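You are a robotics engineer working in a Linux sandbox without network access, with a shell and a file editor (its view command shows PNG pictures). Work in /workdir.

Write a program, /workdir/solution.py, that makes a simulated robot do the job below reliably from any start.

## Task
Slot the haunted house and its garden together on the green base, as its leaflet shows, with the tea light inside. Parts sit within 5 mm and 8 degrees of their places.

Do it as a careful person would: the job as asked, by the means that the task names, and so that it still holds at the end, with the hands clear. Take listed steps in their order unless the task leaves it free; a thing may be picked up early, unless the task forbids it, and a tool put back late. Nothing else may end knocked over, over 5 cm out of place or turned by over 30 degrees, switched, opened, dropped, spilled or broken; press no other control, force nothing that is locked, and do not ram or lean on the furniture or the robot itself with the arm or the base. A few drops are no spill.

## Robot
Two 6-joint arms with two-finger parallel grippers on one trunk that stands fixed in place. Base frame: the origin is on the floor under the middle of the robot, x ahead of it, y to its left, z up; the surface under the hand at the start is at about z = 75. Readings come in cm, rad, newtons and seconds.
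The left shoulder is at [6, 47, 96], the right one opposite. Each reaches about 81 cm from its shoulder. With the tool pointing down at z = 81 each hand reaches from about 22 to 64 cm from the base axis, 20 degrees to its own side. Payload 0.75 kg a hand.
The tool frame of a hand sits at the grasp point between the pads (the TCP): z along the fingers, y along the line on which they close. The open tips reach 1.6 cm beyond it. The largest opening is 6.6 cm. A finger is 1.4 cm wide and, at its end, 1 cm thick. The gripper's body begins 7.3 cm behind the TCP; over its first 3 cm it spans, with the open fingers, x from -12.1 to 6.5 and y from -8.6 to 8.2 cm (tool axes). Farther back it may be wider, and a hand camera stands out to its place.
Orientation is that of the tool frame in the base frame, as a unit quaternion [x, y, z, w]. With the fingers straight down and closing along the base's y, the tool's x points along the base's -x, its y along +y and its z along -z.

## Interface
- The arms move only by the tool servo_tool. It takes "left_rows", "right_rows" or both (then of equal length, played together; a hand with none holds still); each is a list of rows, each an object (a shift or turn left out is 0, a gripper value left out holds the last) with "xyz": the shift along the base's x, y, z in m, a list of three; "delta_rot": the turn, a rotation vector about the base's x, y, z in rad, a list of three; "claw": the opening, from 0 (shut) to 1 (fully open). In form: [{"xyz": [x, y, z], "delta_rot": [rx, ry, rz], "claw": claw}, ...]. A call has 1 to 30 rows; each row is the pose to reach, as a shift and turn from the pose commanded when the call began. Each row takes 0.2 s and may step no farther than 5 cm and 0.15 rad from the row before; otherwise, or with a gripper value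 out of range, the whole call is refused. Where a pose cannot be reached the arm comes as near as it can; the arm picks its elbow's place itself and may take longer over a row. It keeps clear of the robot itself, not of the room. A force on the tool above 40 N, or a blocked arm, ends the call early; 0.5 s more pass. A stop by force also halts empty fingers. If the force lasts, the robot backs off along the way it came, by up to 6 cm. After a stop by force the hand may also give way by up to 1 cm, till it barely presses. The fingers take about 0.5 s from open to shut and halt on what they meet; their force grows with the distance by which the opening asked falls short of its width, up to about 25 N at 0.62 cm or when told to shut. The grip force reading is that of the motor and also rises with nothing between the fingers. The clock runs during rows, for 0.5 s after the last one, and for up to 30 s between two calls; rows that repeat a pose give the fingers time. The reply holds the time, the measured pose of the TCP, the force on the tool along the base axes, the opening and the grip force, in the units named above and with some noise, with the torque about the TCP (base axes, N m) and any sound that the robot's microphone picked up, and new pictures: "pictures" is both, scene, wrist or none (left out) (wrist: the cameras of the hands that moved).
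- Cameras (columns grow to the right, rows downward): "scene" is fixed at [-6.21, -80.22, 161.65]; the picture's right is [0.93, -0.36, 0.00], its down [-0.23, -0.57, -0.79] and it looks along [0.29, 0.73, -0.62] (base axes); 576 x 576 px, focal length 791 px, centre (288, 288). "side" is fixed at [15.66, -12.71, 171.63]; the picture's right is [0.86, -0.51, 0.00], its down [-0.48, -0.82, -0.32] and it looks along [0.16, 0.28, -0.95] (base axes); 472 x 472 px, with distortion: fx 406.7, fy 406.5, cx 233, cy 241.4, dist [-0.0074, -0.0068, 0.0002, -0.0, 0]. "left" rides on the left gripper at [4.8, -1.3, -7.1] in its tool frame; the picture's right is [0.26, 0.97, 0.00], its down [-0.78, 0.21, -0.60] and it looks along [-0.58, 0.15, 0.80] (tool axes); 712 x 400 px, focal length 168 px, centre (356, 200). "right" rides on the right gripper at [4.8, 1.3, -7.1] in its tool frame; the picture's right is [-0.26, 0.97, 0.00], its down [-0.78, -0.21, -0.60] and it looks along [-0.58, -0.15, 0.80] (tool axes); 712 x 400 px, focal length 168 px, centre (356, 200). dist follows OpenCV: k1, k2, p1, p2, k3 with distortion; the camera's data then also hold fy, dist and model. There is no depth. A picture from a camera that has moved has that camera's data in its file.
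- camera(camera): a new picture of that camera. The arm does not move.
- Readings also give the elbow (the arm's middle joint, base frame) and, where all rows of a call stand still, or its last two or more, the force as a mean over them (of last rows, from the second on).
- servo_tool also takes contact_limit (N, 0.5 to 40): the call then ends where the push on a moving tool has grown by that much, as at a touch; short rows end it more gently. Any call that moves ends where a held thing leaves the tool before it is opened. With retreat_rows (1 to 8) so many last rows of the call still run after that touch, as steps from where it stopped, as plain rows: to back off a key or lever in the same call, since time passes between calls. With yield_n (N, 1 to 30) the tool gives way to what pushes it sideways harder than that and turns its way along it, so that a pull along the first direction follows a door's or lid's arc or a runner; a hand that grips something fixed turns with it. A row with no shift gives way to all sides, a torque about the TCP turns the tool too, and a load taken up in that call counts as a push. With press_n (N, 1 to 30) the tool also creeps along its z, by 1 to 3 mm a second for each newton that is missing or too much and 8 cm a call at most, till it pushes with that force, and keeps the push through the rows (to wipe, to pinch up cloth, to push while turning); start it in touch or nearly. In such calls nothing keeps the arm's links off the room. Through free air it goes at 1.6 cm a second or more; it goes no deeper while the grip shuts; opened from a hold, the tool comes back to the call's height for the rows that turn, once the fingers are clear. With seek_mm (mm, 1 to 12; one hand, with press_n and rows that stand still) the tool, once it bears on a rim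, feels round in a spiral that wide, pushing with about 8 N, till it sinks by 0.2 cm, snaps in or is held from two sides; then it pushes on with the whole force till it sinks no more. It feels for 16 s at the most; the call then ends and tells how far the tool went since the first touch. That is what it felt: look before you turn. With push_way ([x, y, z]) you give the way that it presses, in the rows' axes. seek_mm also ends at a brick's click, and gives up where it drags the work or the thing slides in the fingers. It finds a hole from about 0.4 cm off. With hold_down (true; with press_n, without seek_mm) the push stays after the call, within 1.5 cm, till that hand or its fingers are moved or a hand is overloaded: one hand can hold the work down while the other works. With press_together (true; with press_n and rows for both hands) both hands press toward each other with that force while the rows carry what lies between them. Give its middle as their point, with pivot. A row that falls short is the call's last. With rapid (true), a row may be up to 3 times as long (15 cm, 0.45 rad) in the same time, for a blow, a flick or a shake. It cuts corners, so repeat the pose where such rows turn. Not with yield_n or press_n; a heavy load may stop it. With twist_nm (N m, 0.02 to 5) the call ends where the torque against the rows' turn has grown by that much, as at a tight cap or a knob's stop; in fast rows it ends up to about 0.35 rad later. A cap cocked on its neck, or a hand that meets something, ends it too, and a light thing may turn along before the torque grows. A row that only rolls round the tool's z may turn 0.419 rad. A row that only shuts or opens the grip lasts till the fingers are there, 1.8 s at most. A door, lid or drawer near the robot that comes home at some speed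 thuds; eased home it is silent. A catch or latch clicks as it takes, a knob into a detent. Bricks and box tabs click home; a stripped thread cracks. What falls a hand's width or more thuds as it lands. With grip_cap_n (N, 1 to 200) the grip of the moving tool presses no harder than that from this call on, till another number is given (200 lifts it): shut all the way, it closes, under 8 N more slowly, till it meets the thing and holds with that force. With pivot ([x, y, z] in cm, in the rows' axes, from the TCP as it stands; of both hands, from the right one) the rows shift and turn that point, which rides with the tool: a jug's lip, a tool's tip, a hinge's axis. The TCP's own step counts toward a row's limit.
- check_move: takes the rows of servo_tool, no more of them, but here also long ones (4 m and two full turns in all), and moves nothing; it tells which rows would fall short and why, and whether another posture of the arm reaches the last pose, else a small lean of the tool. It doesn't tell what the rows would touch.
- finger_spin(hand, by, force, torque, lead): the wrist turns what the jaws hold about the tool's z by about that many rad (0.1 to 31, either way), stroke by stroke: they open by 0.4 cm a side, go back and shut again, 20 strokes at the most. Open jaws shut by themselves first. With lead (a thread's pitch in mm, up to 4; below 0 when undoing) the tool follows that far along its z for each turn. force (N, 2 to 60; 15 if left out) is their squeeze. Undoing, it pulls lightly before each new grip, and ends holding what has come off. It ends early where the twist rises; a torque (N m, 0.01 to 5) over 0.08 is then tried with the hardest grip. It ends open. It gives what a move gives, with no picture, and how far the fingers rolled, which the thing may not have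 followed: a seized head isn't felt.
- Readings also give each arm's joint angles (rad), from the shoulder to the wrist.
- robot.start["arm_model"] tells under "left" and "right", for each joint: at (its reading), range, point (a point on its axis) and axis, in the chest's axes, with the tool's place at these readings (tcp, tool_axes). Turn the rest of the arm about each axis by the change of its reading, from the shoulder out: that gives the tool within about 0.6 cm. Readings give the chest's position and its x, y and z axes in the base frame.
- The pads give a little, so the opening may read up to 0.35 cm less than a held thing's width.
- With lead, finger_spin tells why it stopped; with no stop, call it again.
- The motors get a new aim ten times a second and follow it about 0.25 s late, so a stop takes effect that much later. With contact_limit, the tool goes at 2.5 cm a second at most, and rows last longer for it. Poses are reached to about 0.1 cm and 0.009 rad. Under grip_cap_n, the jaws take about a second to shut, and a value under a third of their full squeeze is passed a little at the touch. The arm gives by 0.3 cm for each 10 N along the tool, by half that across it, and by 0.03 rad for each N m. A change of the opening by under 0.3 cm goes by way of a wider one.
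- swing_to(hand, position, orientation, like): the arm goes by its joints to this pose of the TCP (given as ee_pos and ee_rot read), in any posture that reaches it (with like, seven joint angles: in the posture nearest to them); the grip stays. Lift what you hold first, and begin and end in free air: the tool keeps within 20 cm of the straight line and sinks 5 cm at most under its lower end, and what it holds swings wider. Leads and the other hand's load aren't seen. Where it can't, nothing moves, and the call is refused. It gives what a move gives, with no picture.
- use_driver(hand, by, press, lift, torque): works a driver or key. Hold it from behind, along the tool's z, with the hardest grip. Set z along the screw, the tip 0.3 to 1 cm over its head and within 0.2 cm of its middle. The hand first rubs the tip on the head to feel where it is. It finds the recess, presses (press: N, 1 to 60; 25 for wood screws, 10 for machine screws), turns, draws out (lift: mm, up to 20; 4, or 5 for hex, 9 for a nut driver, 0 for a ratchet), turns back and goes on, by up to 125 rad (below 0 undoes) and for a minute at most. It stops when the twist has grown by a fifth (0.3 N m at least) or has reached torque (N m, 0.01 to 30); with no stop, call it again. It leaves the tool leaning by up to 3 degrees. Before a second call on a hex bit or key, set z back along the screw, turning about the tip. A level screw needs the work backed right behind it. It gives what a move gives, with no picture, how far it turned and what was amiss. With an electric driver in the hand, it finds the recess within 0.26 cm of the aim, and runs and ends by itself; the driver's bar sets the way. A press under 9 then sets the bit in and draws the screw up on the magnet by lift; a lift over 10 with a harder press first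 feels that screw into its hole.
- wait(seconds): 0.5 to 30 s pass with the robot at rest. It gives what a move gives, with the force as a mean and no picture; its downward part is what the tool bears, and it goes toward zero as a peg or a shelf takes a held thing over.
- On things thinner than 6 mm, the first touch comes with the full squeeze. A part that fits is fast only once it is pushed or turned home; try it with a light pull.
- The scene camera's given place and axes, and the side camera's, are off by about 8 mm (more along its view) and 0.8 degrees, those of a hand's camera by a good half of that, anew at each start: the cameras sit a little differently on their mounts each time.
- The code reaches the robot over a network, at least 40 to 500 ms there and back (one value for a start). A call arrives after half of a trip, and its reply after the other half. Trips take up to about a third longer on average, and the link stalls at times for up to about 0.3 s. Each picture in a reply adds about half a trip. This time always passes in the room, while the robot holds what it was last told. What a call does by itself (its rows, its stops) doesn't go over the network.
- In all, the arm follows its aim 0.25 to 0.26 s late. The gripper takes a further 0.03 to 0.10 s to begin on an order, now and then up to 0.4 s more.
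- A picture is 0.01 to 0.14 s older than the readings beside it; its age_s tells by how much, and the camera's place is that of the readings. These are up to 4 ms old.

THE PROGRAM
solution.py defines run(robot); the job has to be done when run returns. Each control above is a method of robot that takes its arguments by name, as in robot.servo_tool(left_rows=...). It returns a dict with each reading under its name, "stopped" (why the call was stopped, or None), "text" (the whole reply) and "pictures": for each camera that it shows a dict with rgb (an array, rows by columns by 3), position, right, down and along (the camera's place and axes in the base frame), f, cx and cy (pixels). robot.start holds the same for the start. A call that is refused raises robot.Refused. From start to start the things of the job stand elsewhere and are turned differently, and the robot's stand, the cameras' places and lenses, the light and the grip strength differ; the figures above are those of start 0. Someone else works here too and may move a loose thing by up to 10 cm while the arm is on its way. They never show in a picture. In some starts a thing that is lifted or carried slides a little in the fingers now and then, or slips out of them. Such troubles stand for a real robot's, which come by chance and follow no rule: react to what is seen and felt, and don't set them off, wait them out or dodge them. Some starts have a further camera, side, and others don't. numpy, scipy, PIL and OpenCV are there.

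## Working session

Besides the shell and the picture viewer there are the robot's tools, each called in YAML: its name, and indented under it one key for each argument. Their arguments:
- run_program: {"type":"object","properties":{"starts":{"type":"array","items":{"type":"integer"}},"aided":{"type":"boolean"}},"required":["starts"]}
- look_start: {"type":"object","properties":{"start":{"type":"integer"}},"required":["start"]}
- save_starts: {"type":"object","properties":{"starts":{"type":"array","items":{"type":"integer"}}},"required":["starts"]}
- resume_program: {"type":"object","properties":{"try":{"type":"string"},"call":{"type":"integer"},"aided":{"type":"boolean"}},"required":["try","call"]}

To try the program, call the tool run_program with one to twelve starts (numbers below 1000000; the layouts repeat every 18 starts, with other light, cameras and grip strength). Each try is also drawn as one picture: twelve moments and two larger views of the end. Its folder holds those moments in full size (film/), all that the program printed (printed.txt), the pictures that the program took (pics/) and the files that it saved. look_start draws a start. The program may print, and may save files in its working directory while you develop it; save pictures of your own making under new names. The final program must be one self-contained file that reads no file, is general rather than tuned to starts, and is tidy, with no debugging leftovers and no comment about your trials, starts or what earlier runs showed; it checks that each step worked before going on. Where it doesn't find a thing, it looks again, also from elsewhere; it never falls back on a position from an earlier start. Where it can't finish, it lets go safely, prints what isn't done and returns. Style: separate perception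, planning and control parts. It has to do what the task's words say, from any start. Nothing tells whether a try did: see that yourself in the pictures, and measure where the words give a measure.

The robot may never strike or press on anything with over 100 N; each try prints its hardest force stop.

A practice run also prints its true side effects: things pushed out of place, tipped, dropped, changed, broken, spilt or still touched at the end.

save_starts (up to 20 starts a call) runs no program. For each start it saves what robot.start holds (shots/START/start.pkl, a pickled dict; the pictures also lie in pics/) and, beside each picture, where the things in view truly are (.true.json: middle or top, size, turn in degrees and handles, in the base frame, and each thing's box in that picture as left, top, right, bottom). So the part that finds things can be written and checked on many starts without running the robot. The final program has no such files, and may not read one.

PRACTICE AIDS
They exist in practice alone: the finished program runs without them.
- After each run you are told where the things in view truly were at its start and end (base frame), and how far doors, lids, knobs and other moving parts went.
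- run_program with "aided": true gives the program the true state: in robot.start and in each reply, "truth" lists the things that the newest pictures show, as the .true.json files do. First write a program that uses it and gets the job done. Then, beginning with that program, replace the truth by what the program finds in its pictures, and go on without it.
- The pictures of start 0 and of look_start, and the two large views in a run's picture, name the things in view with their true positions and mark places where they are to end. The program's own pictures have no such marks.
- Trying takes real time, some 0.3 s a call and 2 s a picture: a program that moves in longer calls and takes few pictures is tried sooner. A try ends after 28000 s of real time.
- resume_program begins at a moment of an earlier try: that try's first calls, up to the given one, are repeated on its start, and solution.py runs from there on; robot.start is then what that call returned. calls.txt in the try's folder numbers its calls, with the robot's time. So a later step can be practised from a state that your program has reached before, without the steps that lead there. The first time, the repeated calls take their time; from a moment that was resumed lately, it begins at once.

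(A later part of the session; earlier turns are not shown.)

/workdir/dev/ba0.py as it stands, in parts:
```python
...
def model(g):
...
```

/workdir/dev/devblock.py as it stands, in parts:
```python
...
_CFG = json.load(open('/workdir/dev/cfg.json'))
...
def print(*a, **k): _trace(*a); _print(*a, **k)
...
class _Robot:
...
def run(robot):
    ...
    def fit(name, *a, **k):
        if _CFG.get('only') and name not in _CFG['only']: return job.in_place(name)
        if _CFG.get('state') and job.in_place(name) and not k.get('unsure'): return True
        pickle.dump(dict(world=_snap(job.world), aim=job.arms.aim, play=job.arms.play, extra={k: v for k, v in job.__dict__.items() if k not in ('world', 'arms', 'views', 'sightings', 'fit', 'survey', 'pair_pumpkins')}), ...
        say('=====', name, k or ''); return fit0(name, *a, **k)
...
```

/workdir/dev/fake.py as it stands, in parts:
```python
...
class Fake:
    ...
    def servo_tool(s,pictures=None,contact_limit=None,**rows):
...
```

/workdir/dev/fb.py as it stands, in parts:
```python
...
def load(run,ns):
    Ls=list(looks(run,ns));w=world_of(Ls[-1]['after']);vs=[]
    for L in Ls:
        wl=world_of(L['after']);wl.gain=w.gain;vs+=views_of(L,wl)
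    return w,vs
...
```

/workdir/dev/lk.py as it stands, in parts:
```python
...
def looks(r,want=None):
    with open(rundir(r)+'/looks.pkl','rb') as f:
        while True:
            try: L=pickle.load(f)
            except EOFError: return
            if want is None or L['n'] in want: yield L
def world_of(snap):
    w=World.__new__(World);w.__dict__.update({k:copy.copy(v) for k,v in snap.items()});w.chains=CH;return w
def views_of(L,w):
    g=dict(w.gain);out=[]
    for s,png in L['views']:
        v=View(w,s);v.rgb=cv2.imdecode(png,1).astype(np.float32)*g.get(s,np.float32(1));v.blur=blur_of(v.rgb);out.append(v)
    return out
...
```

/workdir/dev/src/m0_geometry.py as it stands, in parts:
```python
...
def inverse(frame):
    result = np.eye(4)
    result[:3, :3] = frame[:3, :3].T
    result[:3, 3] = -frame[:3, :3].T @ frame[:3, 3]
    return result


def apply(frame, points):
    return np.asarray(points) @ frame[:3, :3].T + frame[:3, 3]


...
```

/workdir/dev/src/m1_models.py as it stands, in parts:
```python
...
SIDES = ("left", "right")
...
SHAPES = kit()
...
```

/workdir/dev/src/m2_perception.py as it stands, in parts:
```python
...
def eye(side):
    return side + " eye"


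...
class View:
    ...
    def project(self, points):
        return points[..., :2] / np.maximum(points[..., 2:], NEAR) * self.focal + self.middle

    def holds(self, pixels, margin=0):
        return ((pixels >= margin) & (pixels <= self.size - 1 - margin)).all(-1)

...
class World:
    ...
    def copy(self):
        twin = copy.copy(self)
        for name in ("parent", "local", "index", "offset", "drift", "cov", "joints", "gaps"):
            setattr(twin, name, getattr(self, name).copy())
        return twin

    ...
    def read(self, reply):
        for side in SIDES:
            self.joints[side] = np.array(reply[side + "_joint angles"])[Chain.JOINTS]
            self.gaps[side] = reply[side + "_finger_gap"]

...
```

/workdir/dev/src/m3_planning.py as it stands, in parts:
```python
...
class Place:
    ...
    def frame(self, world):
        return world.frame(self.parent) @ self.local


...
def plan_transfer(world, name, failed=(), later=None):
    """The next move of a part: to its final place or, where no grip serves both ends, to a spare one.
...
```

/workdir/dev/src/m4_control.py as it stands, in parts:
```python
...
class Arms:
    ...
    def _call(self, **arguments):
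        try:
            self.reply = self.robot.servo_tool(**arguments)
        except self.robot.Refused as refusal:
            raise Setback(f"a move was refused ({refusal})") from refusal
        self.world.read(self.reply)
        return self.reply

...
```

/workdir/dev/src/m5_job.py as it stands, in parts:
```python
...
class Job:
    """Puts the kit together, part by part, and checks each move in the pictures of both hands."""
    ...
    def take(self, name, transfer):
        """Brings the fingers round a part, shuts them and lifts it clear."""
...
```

View /workdir/dev/a.png

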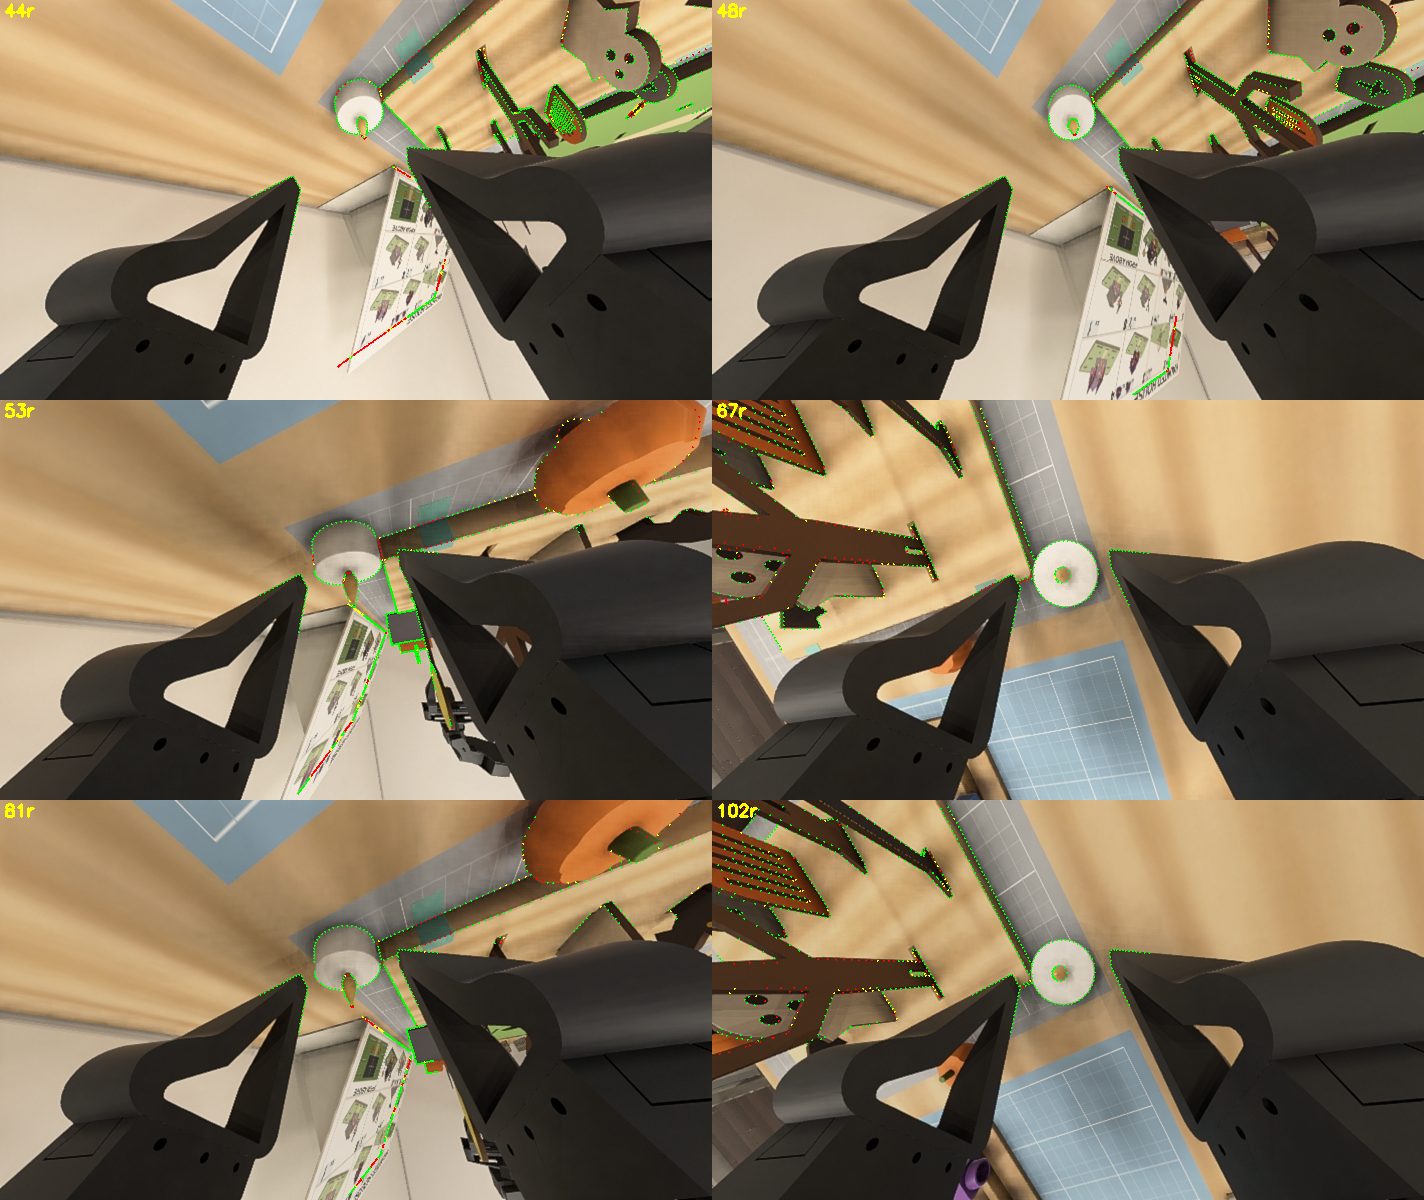

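```bash
cd /workdir; cat dev/build.py dev/hooks.py; sed -n 60,140p dev/devblock.py; head -3 runs/016_start68/calls.txt; sed -n 60,118p dev/src/m1_models.py
```

```text
"""build.py [dev] [only=a,b] [state=path]"""
import glob,sys,json
src=''.join(open(f).read() for f in sorted(glob.glob('/workdir/dev/src/m*.py')))
cfg=dict(a.split('=') for a in sys.argv[1:] if '=' in a)
if 'only' in cfg: cfg['only']=cfg['only'].split(',')
if 'dev' in sys.argv:
    src+=open('/workdir/dev/devblock.py').read().replace("json.load(open('/workdir/dev/cfg.json'))",repr(cfg)).replace("exec(open('/workdir/dev/hooks.py').read())",open('/workdir/dev/hooks.py').read())
compile(src,'solution.py','exec');open('/workdir/solution.py','w').write(src);print(len(src.split('\n')),'lines',cfg)
_wrap(Job, 'take', lambda s, n, t: f"{n} {t.side} lean {angle_between((t.source @ t.grip)[:3,2], -UP):.0f} pinch {apply(t.grip, TIP)} at {t.source[:3,3]} tilt {angle_between(t.source[:3,2], UP):.0f} -> {t.place.parent} {t.place.final}")
_wrap(Job, 'put', lambda s, n, p: f"{n} {s.world.parent[n]} {p.parent} {p.final} {p.local[:3,3]}")
_wrap(Job, 'sits', None, lambda s, r, w: f"{r} h {w.height():.2f} {np.array(deviation(w.name, s.world.frame(w.name), w.place.frame(s.world)))} {(inverse(w.place.frame(s.world)) @ s.world.frame(w.name))[:3,3]}")
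_wrap(Job, 'enter', None, lambda s, r, w, e: f"{w.name} e {e} aside {w.aside} h {w.height():.2f} off {s.arms.miss(w.side, w.tool(w.height()), w.foot())[:2]} F {s.arms.push(w.side):.1f}")
_lower0 = Job.lower
def _lower(s, w, floor, force):
    _S['steps'] = []; _S['way'] = w
    try: _lower0(s, w, floor, force)
    finally: say(f"  lower {w.name} floor {floor} force {force}: " + ' '.join(_S.pop('steps')))
Job.lower = _lower
_wrap(Job, 'true_up', lambda s, w: _rel(s.world.within(w.name, 'base')), lambda s, r, w: _rel(s.world.within(w.name, 'base')))
_wrap(Job, 'search', lambda s, *a: a)
_wrap(Job, 'survey', lambda s: '', lambda s, r: '\n'.join(f"{n} {_rel(s.world.frame(n))}" for n in s.world.things() if n not in RACKED) + f"\n{ {k: np.degrees(v) for k, v in s.world.offset.items()} }")
_wrap(Job, 'park', lambda s, a: a)
_wrap(Arms, 'grip', None, lambda s, r, side, gap: f"{gap:.2f} gap {s.world.gaps[side]} force {s.reply[side + '_gripper_force']}")
_settle0 = Arms.settle
def _settle(s, side, tool, about, *a, **k):
    n = _S['n']; r = _settle0(s, side, tool, about, *a, **k); m = s.miss(side, tool, about)
    say(f"    settle {_S['n'] - n} calls -> {r:.1f} {m[:3]} {np.degrees(m[3:])}"); return r
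Arms.settle = _settle
_line0 = Arms.line
def _line(s, side, tool, *b, **k):
    a = s.world.frame(side); r = _line0(s, side, tool, *b, **k)
    if 'steps' in _S: _S['steps'].append(f"{_S['way'].height():.2f}({s.push(side):.0f}){'' if r else '!'}")
    elif k or not r: say(f"    line {r} asked {tool[:3,3] - a[:3,3]} got {s.world.frame(side)[:3,3] - a[:3,3]} force {s.reply[side + '_wrist_force']} gap {s.world.gaps[side]}")
    return r
Arms.line = _line
_wrap(Job, 'review', lambda s, n: '', lambda s, r, n: r)
_dip0 = Arms.dip
def _dip(s, side, depth, **k):
    a = s.world.frame(side); r = _dip0(s, side, depth, **k)
    say(f"    dip {r} asked {depth:.2f} got {s.world.frame(side)[:3,3] - a[:3,3]} force {s.reply[side + '_wrist_force']}")
    return r
Arms.dip = _dip
        say('   look', msg, bad or '')
        return r
    return g
Job.look = _logged(Job.look, False); Job.look_at_load = _logged(Job.look_at_load, True)
_find0 = find
def find(world, views, name, *a, **k):
    t = time.process_time(); r = _find0(world, views, name, *a, **k)
    say('   find', name, len(views), r, f"{world.parent[name]} {_rel(world.frame(name))} tilt {angle_between(world.frame(name)[:3,2], UP):.0f}" if r else '', f"{time.process_time() - t:.1f}s")
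    return r
def _wrap(cls, name, show=lambda *a, **k: '', after=None):
    f = getattr(cls, name, None)
    if f is None: return
    def g(self, *a, **k):
        if show: say(name, show(self, *a, **k))
        r = f(self, *a, **k)
        if after: say(' ', name, '->', after(self, r, *a, **k))
        return r
    setattr(cls, name, g)
exec(open('/workdir/dev/hooks.py').read())
def run(robot):
    R = _Robot(robot); job = Job(R); steps = list(STEPS); t0 = time.process_time()
    fit0 = job.fit
    def fit(name, *a, **k):
        if _CFG.get('only') and name not in _CFG['only']: return job.in_place(name)
        if _CFG.get('state') and job.in_place(name) and not k.get('unsure'): return True
        pickle.dump(dict(world=_snap(job.world), aim=job.arms.aim, play=job.arms.play, extra={k: v for k, v in job.__dict__.items() if k not in ('world', 'arms', 'views', 'sightings', 'fit', 'survey', 'pair_pumpkins')}), open(f"state_{_S['n']}.pkl", 'wb'))
        say('=====', name, k or ''); return fit0(name, *a, **k)
    job.fit = fit
    if _CFG.get('state'):
        st = pickle.load(open(_CFG['state'], 'rb')); job.world.__dict__.update(st['world']); job.world.read(robot.start)
        job.arms.aim, job.arms.play = st['aim'], st['play']; job.__dict__.update(st['extra']); job.survey = job.pair_pumpkins = lambda: None; globals()['hemmed_in'] = lambda *a: False
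        _S['n'] = int(_CFG['state'].split('_')[-1][:-4])
    try: job.run()
    except Exception: print(traceback.format_exc())
    finally:
        pickle.dump(_S['log'], open('log.pkl', 'wb')); say('cpu', time.process_time() - t0)
        pickle.dump(_snap(job.world), open('end.pkl', 'wb'))
1 1.9 s servo_tool
2 4.0 s servo_tool
3 4.9 s servo_tool
        for solid in self.solids:
            points, faces = solid.surface(pitch, 0.02)
            rows.append(np.c_[points, solid.normal[faces], solid.material[faces],
                              np.full(len(faces), pitch ** 2)])
        rows = np.concatenate(rows)
        for material in np.unique(rows[:, 6]):
            rows[rows[:, 6] == material, 7] /= max(np.mean(rows[:, 6] == material), 0.03) ** 0.35
        return rows[rows[:, 6] != OPEN]


def resting(shape, tip, yaw=0.0):
    """The pose of a shape, tipped over by so many degrees, with its centre over the origin."""
    turn = pose(yaw=yaw, pitch=tip)
    x, y, _ = apply(turn, shape.centre)
    return moved(turn, [-x, -y, -apply(turn, shape.corners)[:, 2].min()])


def mirrored(*pieces):
    """The whole outline from the pieces of its right half, which run from bottom to top."""
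    half = np.concatenate([np.asarray(piece, float).reshape(-1, 2) for piece in pieces])
    return np.r_[half, (half * [-1, 1])[::-1][half[::-1, 0] > 1e-6]]


def tab(half_width, middle=0.0):
    """The outline of a chamfered tab; of one in the middle, only the right half."""
    right = np.array([(half_width - 0.15, -TAB_DEPTH), (half_width, -0.75), (half_width, 0)])
    return np.r_[right[::-1] * [-1, 1], right] + [middle, 0] if middle else right


def window(middle, half_width, bottom, top):
    return np.r_[[(middle - half_width, bottom), (middle + half_width, bottom)],
                 arc(middle, top - half_width, half_width, 0, 180, 7)]


def plywood(outline, paint, decals=(), frame=np.eye(4)):
    """A plate cut from plywood, painted alike on both faces and burnt at the edges."""
    both = [(level(loop, PLY / 2), colour) for loop, colour in decals]
    both += [(level(loop, -PLY / 2)[::-1], colour) for loop, colour in decals]
    return loft([level(outline, z) for z in (-PLY / 2, PLY / 2)], BURNT, paint, both,
                frame @ PLATE_AXES, convex=False)


def plate(outline, paint, decals, pinches, waists):
    lowest = outline[:, 1].min()
    foot = np.abs(outline[outline[:, 1] < lowest + 0.5, 0]).max(), lowest
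    return Shape([plywood(outline, paint, decals)], "plate", pinches, waists, foot, (90, 0))


def plates():
    """The flat parts of the kit."""
    gable = [(5.2, 0), (5.2, 6.2), (4.42, 6.83), (4.19, 6.3), (4.19, 3.1), (3.81, 3.1), (3.81, 6.3),
             (3.58, 6.85), (3.58, 7.51), (0, 10.4)]
    gable_pinches = ((0, 8.2), (1.6, 7.2), (-1.6, 7.2))
    pickets = [[(y + 0.35, 2.1), (y + 0.35, 2.55), (y, 3.0), (y - 0.35, 2.55), (y - 0.35, 2.1)]
               for y in (3.85, 2.75, 1.65, 0.55)]
    both = (-1, 1)
    return {
        "rear wall": plate(
            mirrored(tab(2.2), gable), PURPLE,
```

```bash
cd /workdir; python3 - <<'E'
p='dev/devblock.py';s=open(p).read()
s=s.replace("    try: job.run()\n","    try: exec(open(_CFG['exp']).read(), globals() | dict(job=job, world=job.world, arms=job.arms, G=globals())) if _CFG.get('exp') else job.run()\n")
open(p,'w').write(s)
E
sed -n 1,58p dev/src/m1_models.py
cat > dev/x1.py <<'E'
sh=SHAPES['tea light']; sh.pinches=((0,2.65),); sh.width=0.8
print(job.fit('tea light'))
E
python3 dev/build.py dev state=/workdir/runs/016_start68/state_40.pkl exp=/workdir/dev/x1.py
```

```text
# ==================================================================================================
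# Models of the kit and of the hands
# ==================================================================================================

TABLE_Z = 75.0
SIDES = ("left", "right")

# OPEN stands for whatever the models don't cover, HIDDEN for the robot's own bulk.
(OPEN, HIDDEN, FINGER, GREEN, SAND, SLOT, BURNT, RECESS, PINE, OAK, DOWEL, PURPLE, YELLOW, MOON, ORANGE,
 BARK, BLACK, GREY, WHITE, SLATE, FLAME, STEM, PAPER) = range(23)
COLOURS = np.array([
    (170, 165, 160), (70, 64, 58), (80, 72, 64), (150, 175, 96), (235, 212, 160), (42, 32, 22),
    (95, 65, 45), (84, 63, 49), (235, 192, 140), (190, 150, 102), (160, 128, 90), (145, 86, 134),
    (260, 196, 82), (290, 250, 112), (240, 122, 55), (145, 97, 63), (75, 62, 55), (152, 140, 130),
    (255, 235, 216), (70, 62, 58), (300, 240, 150), (120, 115, 45), (270, 250, 232)], np.float32)

PLY = 0.3
BOARD = 1.5
TAB_DEPTH = 1.0
MOUTH = 0.57
PLATE_AXES = np.array([[0, 0, 1, 0], [1, 0, 0, 0], [0, 1, 0, 0], [0, 0, 0, 1]], float)


@dataclass
class Shape:
    """What a thing looks like and how it may be held.

    A plate stands in its own y-z plane with its shoulders at z = 0. `pinches` are the (y, z) places
    for the finger tips on its face, and `waists` the (y, z, width) places for a grip on its edges.
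    `foot` is the half width and the lowest z of what goes into a slot. `rests` are the ways in which
    it may lie on a level surface, as the turn about its y in degrees. `width` is what the fingers span.
    """

    solids: list
    kind: str = "fixture"
    pinches: tuple = ()
    waists: tuple = ()
    foot: tuple = (0.0, 0.0)
    rests: tuple = (0,)
    width: float = PLY

    @property
    def round(self):
        return self.kind in ("light", "pumpkin")

    def __post_init__(self):
        self.corners = np.concatenate([solid.corners for solid in self.solids])
        self.centre = (self.corners.min(0) + self.corners.max(0)) / 2
        points = np.concatenate([solid.edge_point for solid in self.solids] +
                                [solid.surface(0.5)[0] for solid in self.solids] + [self.corners])
        self.points = points[np.unique(np.round(points / 0.3), axis=0, return_index=True)[1]]
        self.radius = np.linalg.norm(self.corners - self.centre, axis=1).max()

    def skin(self):
        """Samples of the surface as rows of point, normal, material and area; rare colours count more."""
2594 lines {'state': '/workdir/runs/016_start68/state_40.pkl', 'exp': '/workdir/dev/x1.py'}
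```

resume_program:
  try: "016_start68"
  call: 40
  aided: true

```text
start 68: the program crashed; ended at 159 s after 0 calls; force stops 0; side effects: none; picture: runs/017_start68/film.png
truly, at the start (base frame, cm): slotted lawn base middle [41.3, 11.5, 75.7], turned -91.0 degrees; rear house wall middle [57.5, 34.5, 81.2], turned -90.0 degrees; door house wall middle [53.3, 34.5, 81.2], turned -90.0 degrees; short house wall middle [49.1, 34.5, 78.8], turned -90.0 degrees; short house wall middle [44.9, 34.5, 78.8], turned -90.0 degrees; plywood bat middle [45.8, -17.8, 77.2], turned -90.0 degrees; forked tree middle [54.2, -9.8, 80.9], turned -90.0 degrees; tall tree middle [54.2, -18.4, 80.9], turned -90.0 degrees; plywood moon middle [58.4, -14.0, 81.5], turned -90.0 degrees; plywood ghost middle [50.0, -18.0, 78.8], turned -90.0 degrees; plywood gravestone middle [45.8, -9.8, 77.9], turned -90.0 degrees; picket fence middle [40.7, 34.5, 77.4], turned -90.0 degrees; picket fence middle [36.5, 34.5, 77.4], turned -90.0 degrees; garden gate middle [50.0, -9.8, 78.3], turned -90.0 degrees; wooden pumpkin middle [53.4, -24.8, 76.8], turned -154.0 degrees; wooden pumpkin middle [33.6, -14.9, 76.8], turned 108.0 degrees
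truly, at the end (base frame, cm): slotted lawn base middle [41.3, 11.5, 75.7], turned -91.0 degrees; rear house wall middle [57.5, 34.5, 81.2], turned -90.0 degrees; door house wall middle [53.3, 34.5, 81.2], turned -90.0 degrees; short house wall middle [49.1, 34.5, 78.8], turned -90.0 degrees; short house wall middle [44.9, 34.5, 78.8], turned -90.0 degrees; plywood bat middle [45.8, -17.8, 77.2], turned -90.0 degrees; forked tree middle [54.2, -9.8, 80.9], turned -90.0 degrees; tall tree middle [54.2, -18.4, 80.9], turned -90.0 degrees; plywood moon middle [58.4, -14.0, 81.5], turned -90.0 degrees; plywood ghost middle [50.0, -18.0, 78.8], turned -90.0 degrees; plywood gravestone middle [45.8, -9.8, 77.9], turned -90.0 degrees; picket fence middle [40.7, 34.5, 77.4], turned -90.0 degrees; picket fence middle [36.5, 34.5, 77.4], turned -90.0 degrees; garden gate middle [50.0, -9.8, 78.3], turned -90.0 degrees; wooden pumpkin middle [53.4, -24.8, 76.8], turned -154.0 degrees; battery tea light middle [62.3, -22.5, 76.9], turned 2.0 degrees
Traceback (most recent call last):
  File "solution.py", line 2577, in run
    R = _Robot(robot); job = Job(R); steps = list(STEPS); t0 = time.process_time()
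                             ~~~^^^
  File "solution.py", line 1978, in __init__
    self.world = World(robot.start)
                 ~~~~~^^^^^^^^^^^^^
  File "solution.py", line 672, in __init__
    self.lens = {side: lens_of(start["pictures"][side]) for side in SIDES}
                               ~~~~~~~~~~~~~~~~~^^^^^^
KeyError: 'left'
```

```bash
cd /workdir; python3 - <<'E'
p='dev/devblock.py';s=open(p).read()
s=s.replace("    R = _Robot(robot); job = Job(R);","""    R = _Robot(robot)
    if _CFG.get('state'):
        R.start = dict(robot.start); R.start['pictures'] = {a: dict(f=168, cx=356, cy=200, rgb=np.zeros((400, 712, 3))) for a in SIDES}
        R.start.setdefault('arm_model', pickle.load(open('/workdir/dev/model.pkl', 'rb')))
    job = Job(R);""")
open(p,'w').write(s)
E
python3 dev/build.py dev state=/workdir/runs/016_start68/state_40.pkl exp=/workdir/dev/x1.py
```

```text
2598 lines {'state': '/workdir/runs/016_start68/state_40.pkl', 'exp': '/workdir/dev/x1.py'}
```

resume_program:
  try: "016_start68"
  call: 40
  aided: true

```text
start 68: the program ran to its end; ended at 234 s after 41 calls; force stops 0; side effects: none; picture: runs/018_start68/film.png
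truly, at the start (base frame, cm): slotted lawn base middle [41.3, 11.5, 75.7], turned -91.0 degrees; rear house wall middle [57.5, 34.5, 81.2], turned -90.0 degrees; door house wall middle [53.3, 34.5, 81.2], turned -90.0 degrees; short house wall middle [49.1, 34.5, 78.8], turned -90.0 degrees; short house wall middle [44.9, 34.5, 78.8], turned -90.0 degrees; plywood bat middle [45.8, -17.8, 77.2], turned -90.0 degrees; forked tree middle [54.2, -9.8, 80.9], turned -90.0 degrees; tall tree middle [54.2, -18.4, 80.9], turned -90.0 degrees; plywood moon middle [58.4, -14.0, 81.5], turned -90.0 degrees; plywood ghost middle [50.0, -18.0, 78.8], turned -90.0 degrees; plywood gravestone middle [45.8, -9.8, 77.9], turned -90.0 degrees; picket fence middle [40.7, 34.5, 77.4], turned -90.0 degrees; picket fence middle [36.5, 34.5, 77.4], turned -90.0 degrees; garden gate middle [50.0, -9.8, 78.3], turned -90.0 degrees; wooden pumpkin middle [53.4, -24.8, 76.8], turned -154.0 degrees; wooden pumpkin middle [33.6, -14.9, 76.8], turned 108.0 degrees
truly, at the end (base frame, cm): slotted lawn base middle [41.4, 11.7, 75.7], turned -91.0 degrees; rear house wall middle [57.5, 34.5, 81.2], turned -90.0 degrees; door house wall middle [53.3, 34.5, 81.2], turned -90.0 degrees; short house wall middle [49.1, 34.5, 78.8], turned -90.0 degrees; short house wall middle [44.9, 34.5, 78.8], turned -90.0 degrees; plywood bat middle [45.8, -17.8, 77.2], turned -90.0 degrees; forked tree middle [54.2, -9.8, 80.9], turned -90.0 degrees; tall tree middle [54.2, -18.4, 80.9], turned -90.0 degrees; plywood moon middle [58.4, -14.0, 81.5], turned -90.0 degrees; plywood ghost middle [50.0, -18.0, 78.8], turned -90.0 degrees; plywood gravestone middle [45.8, -9.8, 77.9], turned -90.0 degrees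; picket fence middle [40.7, 34.5, 77.4], turned -90.0 degrees; picket fence middle [36.5, 34.5, 77.4], turned -90.0 degrees; garden gate middle [50.0, -9.8, 78.3], turned -90.0 degrees; wooden pumpkin middle [53.4, -24.8, 76.8], turned -154.0 degrees; wooden pumpkin middle [33.6, -14.9, 76.8], turned 108.0 degrees
True
```

```bash
cd /workdir; cut -c1-230 runs/018_start68/trace.txt
```

```text
[40 0s] ===== tea light 
[40 0s] take tea light right lean 36 pinch [ 0.   -0.29  2.25] at [ 62.63 -22.55  75.07] tilt 0 -> base True
[42 165s]    look r: base (297, 0.78) F (62, 0.88)  in base [ 21.71 -33.72  -1.37] [  0.11  -0.2  -15.94] 
[45 170s]     settle 3 calls -> 0.2 [-0.03  0.04 -0.03] [-0.57 -1.45  0.11]
[46 172s]     line True asked [-0.03 -0.01 -2.13] got [ 0.13 -0.22 -2.12] force [0.9, -0.4, 1.4] gap 2.6
[47 173s]    look r: base (54, 0.84) F (61, 0.75)  in base [ 21.73 -33.69  -1.34] [  0.14  -0.23 -15.65] 
[48 175s]     settle 1 calls -> 0.9 [-0.18 -0.03 -0.03] [ 0.48  0.42 -0.14]
[49 176s]   grip -> 0.00 gap 0.71 force 32.7
[52 180s]    look r: base (281, 0.81) F (43, 0.62)  in base [ 21.68 -33.93   2.81] [ -0.23  -0.74 -15.81] tip [0.08 0.25 2.2 ] lean 36 True 
[52 180s] put tea light right base True [ 3.   0.  -0.4]
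[52 180s] park left
[58 201s]    look l: base (517, 0.75) F (44, 0.5) | r: base (444, 0.84) F (66, 0.68)  in base [ 2.45 -0.53  2.13] [ -2.05   0.68 -15.5 ] tip [0.09 0.36 2.11] lean 37 True 
[60 206s]     settle 2 calls -> 0.4 [-0.09  0.08  0.3 ] [0.41 0.52 1.22]
[65 212s]     settle 5 calls -> 1.5 [-0.08  0.2   0.31] [0.55 0.26 0.34]
[66 212s]    look r: base (444, 0.82) F (69, 0.66)  in base [ 3.21 -0.04  0.28] [  1.71  -1.38 -15.24] tip [0.09 0.36 2.12] lean 35 True 
[69 216s]     settle 3 calls -> 0.7 [-0.01 -0.03 -0.06] [-1.81  0.69 -0.03]
[70 218s]    STOP stopped in row 1 (right hand): the force on the tool changed by as much as was asked; the commanded pose now l
[70 218s]     dip False asked 0.66 got [-0.06 -0.26 -0.44] force [-3.8, -5.3, 0.0]
[72 220s]     settle 2 calls -> 0.8 [-0.01  0.11  0.04] [-1.27  0.67 -0.04]
[72 220s]   enter -> tea light e 0.4 aside 0 h 0.47 off [0.   0.16] F 0.0
[76 225s]   lower tea light floor None force 8.0: 0.47(2) -0.10(3) -0.10(5) -0.11(9)
[77 226s]    look l: base (456, 0.76) F (40, 0.66) | r: base (441, 0.83) F (40, 0.58)  in base [ 3.05  0.09 -0.35] [ -2.6    0.86 -14.69] tip [0.06 0.28 2.16] lean 41 True 
[77 226s]   sits -> True h 0.05 [0.2  2.73] [0.03 0.1  0.05]
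[79 230s]   grip -> 1.90 gap 1.91 force 0.2
[81 233s]    look l: base (455, 0.75) F (38, 0.82) | r: base (453, 0.83) F (53, 0.78)  in base [ 2.96  0.01 -0.36] [ -1.36   0.59 -13.87] 
True
[81 233s] cpu 14.058137585
```

```bash
cd /workdir; for d in runs/0*; do f=$d/trace.txt; [ -f $f ] || f=$d/printed.txt; awk -v d=$d '/=====/{part=$0} /left the tool|heard/{print d, "|", part, "|", substr($0,1,100)}' $f; done | grep -v start52; ls runs | wc -l; ls runs | tr '\n' ' '
```

```text
runs/014_start27 | [306 521s] ===== tall tree  | [317 542s]    STOP stopped in row 1 (right hand): the held thing left the tool; the commanded pose i
runs/014_start27 | [306 521s] ===== tall tree  | [317 542s]    TEXT heard: thud, thud, thud
runs/015_start44 | [495 971s] ===== first pumpkin  | [499 982s]    TEXT heard: thud
runs/016_start56 | [221 533s] ===== roof  | [231 554s]    STOP stopped in row 10 (left hand): the held thing left the tool; the commanded pose i
runs/016_start56 | [221 533s] ===== roof  | [231 554s]    TEXT heard: thud
56
002_start17 003_start6 004_start13 005_start13 006_start6 007_start6 008_start6 009_start6 010_start6 011_start19 011_start24 012_start6 013_start18 013_start21 013_start23 013_start25 013_start29 013_start34 014_start20 014_start22 014_start26 014_start27 014_start28 014_start30 014_start31 014_start32 014_start33 014_start35 014_start37 014_start42 015_start39 015_start40 015_start41 015_start44 015_start45 015_start46 015_start47 015_start49 015_start50 015_start53 015_start55 015_start60 016_start36 016_start38 016_start43 016_start48 016_start51 016_start52 016_start54 016_start56 016_start62 016_start63 016_start68 016_start78 017_start68 018_start68 awk: fatal: cannot open file `runs/002_start17/printed.txt' for reading: No such file or directory
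```

```bash
cd /workdir; grep -n -A16 "306 521s. ===== tall" runs/014_start27/printed.txt | cut -c1-200; sed -n 35,60p runs/016_start56/trace.txt | cut -c1-200;  sed -n 36,50p runs/016_start52/trace.txt | cut -c1-200; sed -n 216,232p runs/016_start52/trace.txt | cut -c1-200
```

```text
258:[306 521s] ===== tall tree 
259-[306 521s] take tall tree right lean 9 pinch [0.  0.  7.4] at [ 49.4  -18.3   75.39] tilt 0 -> base False
260-[308 527s]    look r: base (0, 0.0) F (47, 0.89)  in base [ 14.37 -30.2   -1.08] [-0.22 -0.25  5.36] 
261-[309 529s]     settle 1 calls -> 0.7 [ 0.05 -0.18  0.01] [ 0.33 -0.4   0.33]
262-[310 531s]     line True asked [ 0.17 -0.06 -4.02] got [ 0.02  0.08 -4.09] force [1.0, 1.5, 2.2] gap 1.94
263-[311 532s]     settle 1 calls -> 0.9 [-0.08  0.09 -0.13] [-0.47 -0.01  0.24]
264-[312 533s]   grip -> 0.00 gap 0.28 force 32.7
265-[315 537s]    look r: base (0, 0.0) F (51, 0.91)  in base [ 14.34 -30.37   3.3 ] [-0.74 -0.25  5.12] tip [-0.02 -0.11  7.33] lean 9 True 
266-[315 537s] put tall tree right base False [-7.4 -7.8 -1. ]
267-tall tree: it is not in the fingers
268-[316 541s] search ('tall tree', array([29.89,  6.04, 76.5 ]))
269-[316 541s] park right
270-[317 542s]    STOP stopped in row 1 (right hand): the held thing left the tool; the commanded pose is now the measured one
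271-[317 542s]    TEXT heard: thud, thud, thud
272-tall tree: the arm could not make way
273-[317 542s] search ('tall tree', None)
274-[319 545s]    look l: base (307, 0.82) 
[22 104s] ===== tea light 
[22 104s] take tea light left lean 18 pinch [0.   0.15 1.12] at [52.81  2.18 75.05] tilt 0 -> base True
[26 124s]    look l: base (419, 0.72) F (61, 0.89)  in base [ 13.38 -10.36  -1.41] [ 0.02 -0.06 -8.58] 
[27 126s]     settle 1 calls -> 0.7 [-0.   -0.12  0.05] [-2.22 -0.17 -0.67]
[28 128s]     line True asked [ 0.11  0.14 -3.32] got [-0.07  0.34 -3.58] force [-4.0, 3.9, 2.4] gap 5.59
[29 129s]    look l: base (339, 0.79) F (78, 0.18)  in base [ 13.38 -10.36  -1.41] [ 0.02 -0.04 -8.58] 
[29 129s]    find tea light 1 True None [56.04 -2.92 75.  ] [-0.06 -0.    2.47] tilt 0 0.7s
tea light: it lies otherwise than it did
[30 132s] search ('tea light', array([56.04, -2.92, 76.9 ]))
[30 132s] park left
[34 147s]    look r: base (188, 0.88) 
[36 152s]    look r: base (250, 0.7) 
[36 152s]    find tea light 2 True None [56.06 -2.81 75.03] [-0.01 -0.02 -1.73] tilt 0 0.9s
[36 152s] take tea light left lean 45 pinch [ 0.   -0.35  1.25] at [56.06 -2.81 75.03] tilt 0 -> base True
[36 152s] park right
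[40 168s]    look l: base (0, 0.0) F (57, 0.79)  in base [ 16.25 -15.67  -1.38] [-0.03 -0.11 -8.12] [('l', 'leaflet', (154, 0.26))]
[41 171s]     settle 1 calls -> 0.5 [-0.08 -0.11 -0.04] [-0.19 -0.31  0.02]
[42 173s]     line True asked [-0.07 -0.1  -3.07] got [ 0.07 -0.25 -2.69] force [-3.0, 3.4, 2.5] gap 5.59
[43 174s]    look l: base (29, 0.58) F (58, 0.59)  in base [ 16.38 -15.82  -1.36] [-0.04 -0.14 -8.26] [('l', 'leaflet', (74, 0.22))]
[43 174s]    find tea light 1 True None [56.46 -3.04 75.02] [  0.01  -0.03 -13.18] tilt 0 0.8s
[46 179s]     settle 3 calls -> inf [0.09 0.05 0.28] [ 0.26  1.2  -0.33]
tea light: the fingers did not get round it
[47 181s] search ('tea light', array([56.46, -3.04, 76.92]))
[47 181s] park left
[51 197s]    look r: base (109, 0.9) 
[53 203s]    look r: base (264, 0.69) 
[23 109s] ===== tea light 
tea light: no grip was found for it
[23 109s] search ('tea light', array([61.42,  4.64, 76.97]))
[25 119s]    look l: base (83, 0.84) 
[27 123s]    look l: base (86, 0.91) 
[27 123s]    find tea light 2 True None [61.42  4.64 75.02] [-0.   -0.03 -2.86] tilt 0 1.1s
tea light: no grip was found for it
[27 123s] search ('tea light', array([61.42,  4.64, 76.92]))
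[29 127s]    look l: base (90, 0.92) 
[31 134s]    look l: base (406, 0.82) [('l', 'second side wall', (113, 0.34))]
[31 134s]    find tea light 2 True None [61.38  4.68 75.06] [-0.01 -0.07 -2.19] tilt 0 1.0s
[31 134s] take tea light left lean 45 pinch [ 0.   -0.35  1.25] at [61.38  4.68 75.06] tilt 0 -> base True
[34 143s]    look l: base (0, 0.0) F (64, 0.82)  in base [17.85 -4.62 -1.43] [ 0.01 -0.17 -2.81] 
[36 146s]     settle 2 calls -> 0.6 [-0.24 -0.01  0.  ] [-0.13  0.15 -0.16]
[37 148s]     line True asked [ 0.16 -0.07 -2.99] got [ 0.16 -0.17 -2.84] force [-3.8, 6.1, 2.8] gap 5.63
[277 541s]    look l: base (314, 0.86) F (20, 0.69) | r: base (531, 0.79) F (7, 0.67)  in base [-7.39 -7.07 -1.02] [3.17 0.75 0.33] tip [-0.01 -1.2   1.72] lean 35 True 
[277 541s]   sits -> True h -0.02 [0.65 3.28] [ 0.01  0.73 -0.02]
[279 546s]   grip -> 1.10 gap 1.06 force 0.0
[281 549s]    look l: base (326, 0.86) F (26, 0.31) | r: base (496, 0.81) F (48, 0.78)  in base [-7.42 -7.56 -0.81] [-2.61 -0.03  0.14] 
[281 549s] take bat left lean 3 pinch [ 0.   -1.25  1.6 ] at [36.39  1.25 75.69] tilt 3 -> roof True
[281 549s] park right
[284 561s]    look l: base (287, 0.84) F (4, 0.38)  in base [-7.43 -7.56 -0.81] [-2.6  -0.03  0.14] 
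[284 561s]    find bat 1 False  1.7s
bat: it is not where it was
[284 561s] search ('bat', array([36.38,  1.34, 77.32]))
[286 567s]    look l: base (359, 0.87) [('l', 'leaflet', (103, 0.24))]
[288 571s]    look l: base (306, 0.85) [('l', 'first side wall', (54, 0.27))]
[288 571s]    find bat 2 True base [36.4   1.7  75.56] [-2.72 -0.29  1.08] tilt 3 4.1s
[288 571s] take bat left lean 6 pinch [0.   1.25 1.6 ] at [36.4   1.7  75.56] tilt 3 -> roof True
[291 586s]    look l: base (383, 0.82) F (39, 0.85)  in base [-7.43 -7.12 -0.98] [-1.97  0.24  0.13] 
[294 591s]     settle 3 calls -> 0.7 [0.02 0.17 0.05] [-0.12 -0.37 -0.11]
[295 593s]     line True asked [-0.16 -0.03 -2.36] got [-0.27  0.15 -2.36] force [-1.4, 2.2, 1.5] gap 1.89
```

```bash
cd /workdir; cat > dev/x2.py <<'E'
R=arms.robot
def show(tag,rep):
    t=[x for x in rep.get('truth',[]) if 'moon' in str(x)]
    print(tag,rep['right_ee_pos'],rep['right_wrist_force'],rep['right_wrist_torque'],rep['right_finger_gap'],t,rep['stopped'])
def mv(tag,rows,**k):
    rep=R.servo_tool(right_rows=rows,pictures='scene',**k);show(tag,rep);return rep
Z={'xyz':[0,0,0]}
mv('before',[Z])
mv('grip',[{'xyz':[0,0,0],'claw':0}]*2)
L={e['n']:e for e in pickle.load(open('/workdir/runs/016_start52/log.pkl','rb'))}
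rep=mv('lift',L[598]['args']['right_rows'])
if rep['right_wrist_force'][2]<-8:
    for ax,amp in (('yaw',0.06),('roll',0.05),('pitch',0.04)):
        v=np.array({'yaw':(0,0,1),'roll':(1,0,0),'pitch':(0,1,0)}[ax])*amp
        for sg in (1,-2,1):
            mv(f'{ax} {sg}',[{'delta_rot':list(sg*v)}],pivot=[0,0,-11])
E
python3 dev/build.py dev state=/workdir/runs/016_start52/state_588.pkl exp=/workdir/dev/x2.py
```

```text
2598 lines {'state': '/workdir/runs/016_start52/state_588.pkl', 'exp': '/workdir/dev/x2.py'}
```

resume_program:
  try: "016_start52"
  call: 596
  aided: true

```text
start 52: the program ran to its end; ended at 1157 s after 3 calls; force stops 0; side effects: house moon is still touched; picture: runs/019_start52/film.png
truly, at the start (base frame, cm): slotted lawn base middle [43.7, 9.0, 75.7], turned -89.0 degrees; rear house wall middle [57.5, 34.5, 81.2], turned -90.0 degrees; door house wall middle [53.3, 34.5, 81.2], turned -90.0 degrees; short house wall middle [49.1, 34.5, 78.8], turned -90.0 degrees; short house wall middle [44.9, 34.5, 78.8], turned -90.0 degrees; plywood bat middle [45.8, -17.8, 77.2], turned -90.0 degrees; forked tree middle [54.2, -9.8, 80.9], turned -90.0 degrees; tall tree middle [54.2, -18.4, 80.9], turned -90.0 degrees; plywood moon middle [58.4, -14.0, 81.5], turned -90.0 degrees; plywood ghost middle [50.0, -18.0, 78.8], turned -90.0 degrees; plywood gravestone middle [45.8, -9.8, 77.9], turned -90.0 degrees; picket fence middle [40.7, 34.5, 77.4], turned -90.0 degrees; picket fence middle [36.5, 34.5, 77.4], turned -90.0 degrees; garden gate middle [50.0, -9.8, 78.3], turned -90.0 degrees; wooden pumpkin middle [34.3, -9.9, 76.8], turned -151.0 degrees; wooden pumpkin middle [32.4, -17.7, 76.8], turned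 -64.0 degrees
truly, at the end (base frame, cm): slotted lawn base middle [54.5, 42.5, 80.6], turned 1.0 degrees; rear house wall middle [46.5, 56.5, 77.4], turned 36.0 degrees; door house wall middle [49.4, 56.0, 83.2], turned 36.0 degrees; short house wall middle [51.3, 58.5, 80.0], turned 171.0 degrees; short house wall middle [45.5, 52.8, 80.0], turned 171.0 degrees; plywood bat middle [47.3, -7.0, 76.6], turned -140.0 degrees; forked tree middle [46.3, 21.5, 75.1], turned -173.0 degrees; tall tree middle [48.5, 24.6, 76.1], turned -15.0 degrees; plywood moon middle [58.2, -14.2, 83.3], turned -90.0 degrees; plywood ghost middle [44.7, -0.9, 78.3], turned -89.0 degrees; plywood gravestone middle [40.8, 19.2, 77.4], turned 92.0 degrees; picket fence middle [40.7, 34.4, 77.4], turned -90.0 degrees; picket fence middle [36.5, 34.5, 77.4], turned -90.0 degrees; garden gate middle [50.0, -9.8, 78.3], turned -90.0 degrees; wooden pumpkin middle [34.3, -9.9, 76.8], turned -151.0 degrees; wooden pumpkin middle [32.4, -17.7, 76.8], turned -64.0 degrees
before [58.36, -15.64, 86.21] [1.1, 0.9, 0.4] [-0.09, 0.05, -0.02] 1.89 [{'name': 'plywood moon', 'centre': [58.4, -14.0, 81.5], 'size': [4.6, 0.3, 12.1], 'yaw': -90.0, 'tilt': 0, 'foot_top_z': [75.5, 87.6]}] None
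grip [58.6, -15.82, 86.15] [4.4, 2.8, -0.4] [0.07, -0.19, -0.04] 0.24 [{'name': 'plywood moon', 'centre': [58.3, -14.1, 81.6], 'size': [4.6, 0.3, 12.1], 'yaw': -90.0, 'tilt': 1, 'foot_top_z': [75.5, 87.6]}] None
lift [58.57, -15.67, 87.84] [-0.8, -0.2, -3.6] [0.04, -0.04, 0.03] 0.24 [{'name': 'plywood moon', 'centre': [58.2, -14.2, 83.3], 'size': [4.6, 0.3, 12.1], 'yaw': -90.0, 'tilt': 0, 'foot_top_z': [77.2, 89.3]}] None
```

```bash
cd /workdir; cat > dev/q2.py <<'E'
import sys;sys.path.insert(0,'dev')
from lk import *
ims=[];lab=[]
for L in looks('16.52'):
    w=world_of(L['after'])
    if 'garden rack' not in w.local: continue
    for v in views_of(L,w):
        T=inverse(w.frame(eye(v.side),v))@w.frame('garden rack',v)
        p=apply(T,np.array([8.8,0,0.]))
        c=v.project(p)
        if p[2]>2 and np.linalg.norm(p)<23 and v.holds(c,20) and v.side=='right' and L['n']>300:
            x,y=int(c[0]),int(c[1]);im=v.rgb[max(y-20,0):y+20,max(x-25,0):x+25]
            im=cv2.resize(np.clip(im,0,255).astype(np.uint8),(300,240),interpolation=cv2.INTER_CUBIC)[...,::-1].copy()
            ims.append(im);lab.append(str(L['n']))
print(lab)
rows=[]
for im,l in zip(ims,lab): cv2.putText(im,l,(3,15),0,0.5,(0,255,255),1)
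ims=ims[:30];ims+= [np.zeros_like(ims[0])]*(-len(ims)%6)
cv2.imwrite('dev/a.png',np.vstack([np.hstack(ims[i:i+6]) for i in range(0,len(ims),6)]))
E
python3 dev/q2.py
```

```text
['334', '399', '467', '475', '560', '566', '605', '618', '635', '649', '658', '667', '674', '677', '762', '770']
```

View /workdir/dev/a.png

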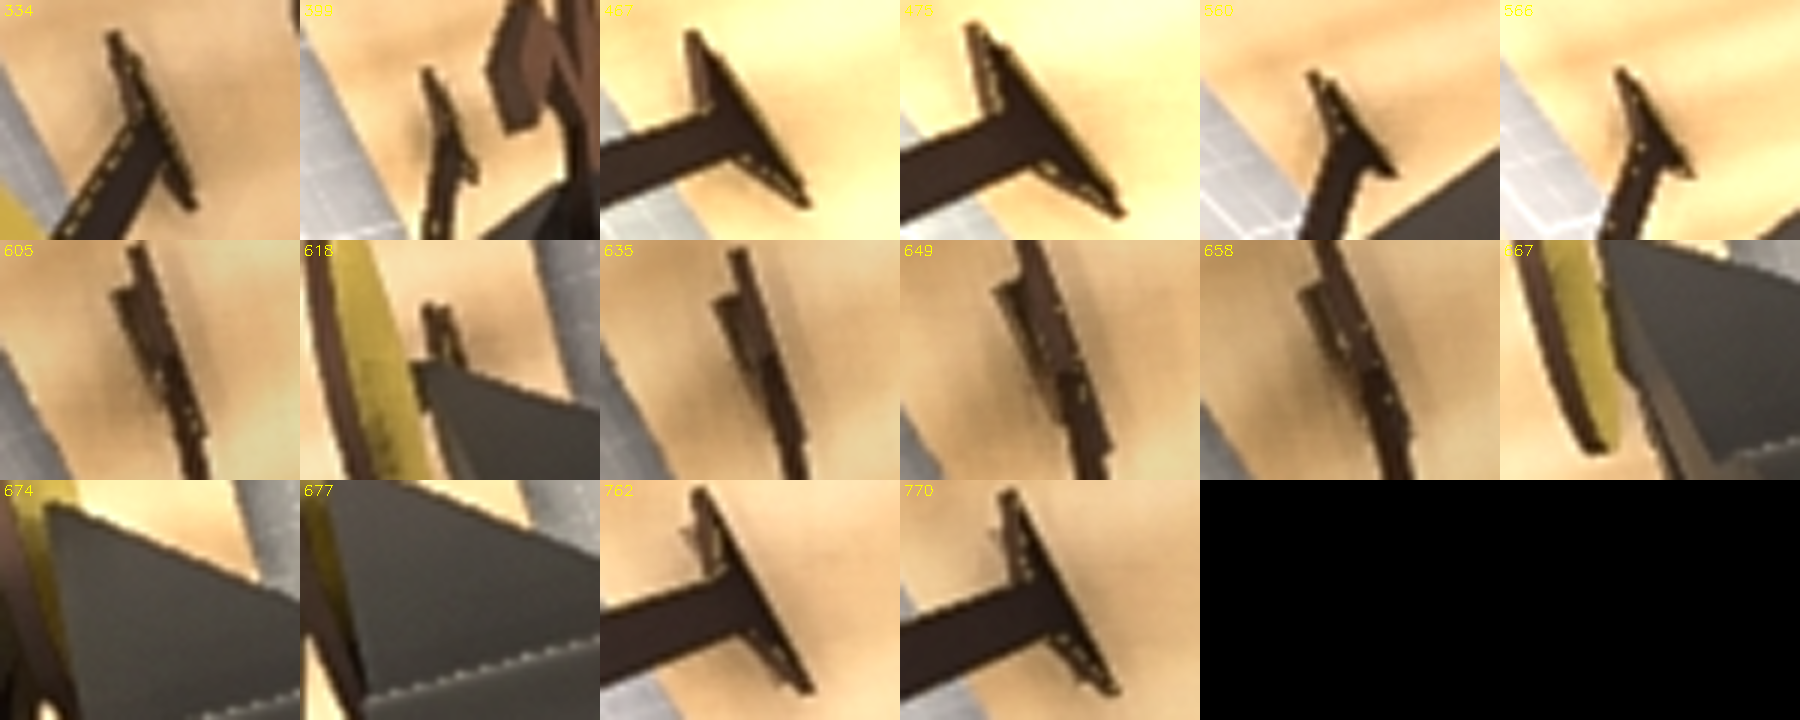

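```bash
cd /workdir; cat > dev/x2.py <<'E'
R=arms.robot
class Done(Exception): pass
eg=job.enter_grip
def eg2(n,s): eg(n,s); raise Done()
job.enter_grip=eg2
def show(tag,rep,key):
    t=[(x['centre'],x['yaw'],x['tilt'],x['foot_top_z']) for x in rep.get('truth',[]) if key in x['name']]
    print(tag,rep['right_ee_pos'],rep['right_wrist_force'],rep['right_finger_gap'],t,(rep['stopped'] or '')[:30])
def mv(tag,rows,key,**k):
    rep=arms._call(right_rows=rows,pictures='scene',**k);show(tag,rep,key);return rep
Z={'xyz':[0,0,0]}
for name,key in (('moon','moon'),):
    tr=plan_transfer(world,name)
    try: job.take(name,tr)
    except Done: pass
    mv('grip',[Z],key)
    for i in range(6): mv('side',[{'xyz':[-0.002,0,0]}],key)
    for i in range(6): mv('up',[{'xyz':[0,0,0.005]}],key)
    for i in range(10): mv('back',[{'xyz':[0.002,0,0]}],key)
E
python3 dev/build.py dev state=/workdir/runs/016_start52/state_23.pkl exp=/workdir/dev/x2.py
```

```text
2598 lines {'state': '/workdir/runs/016_start52/state_23.pkl', 'exp': '/workdir/dev/x2.py'}
```

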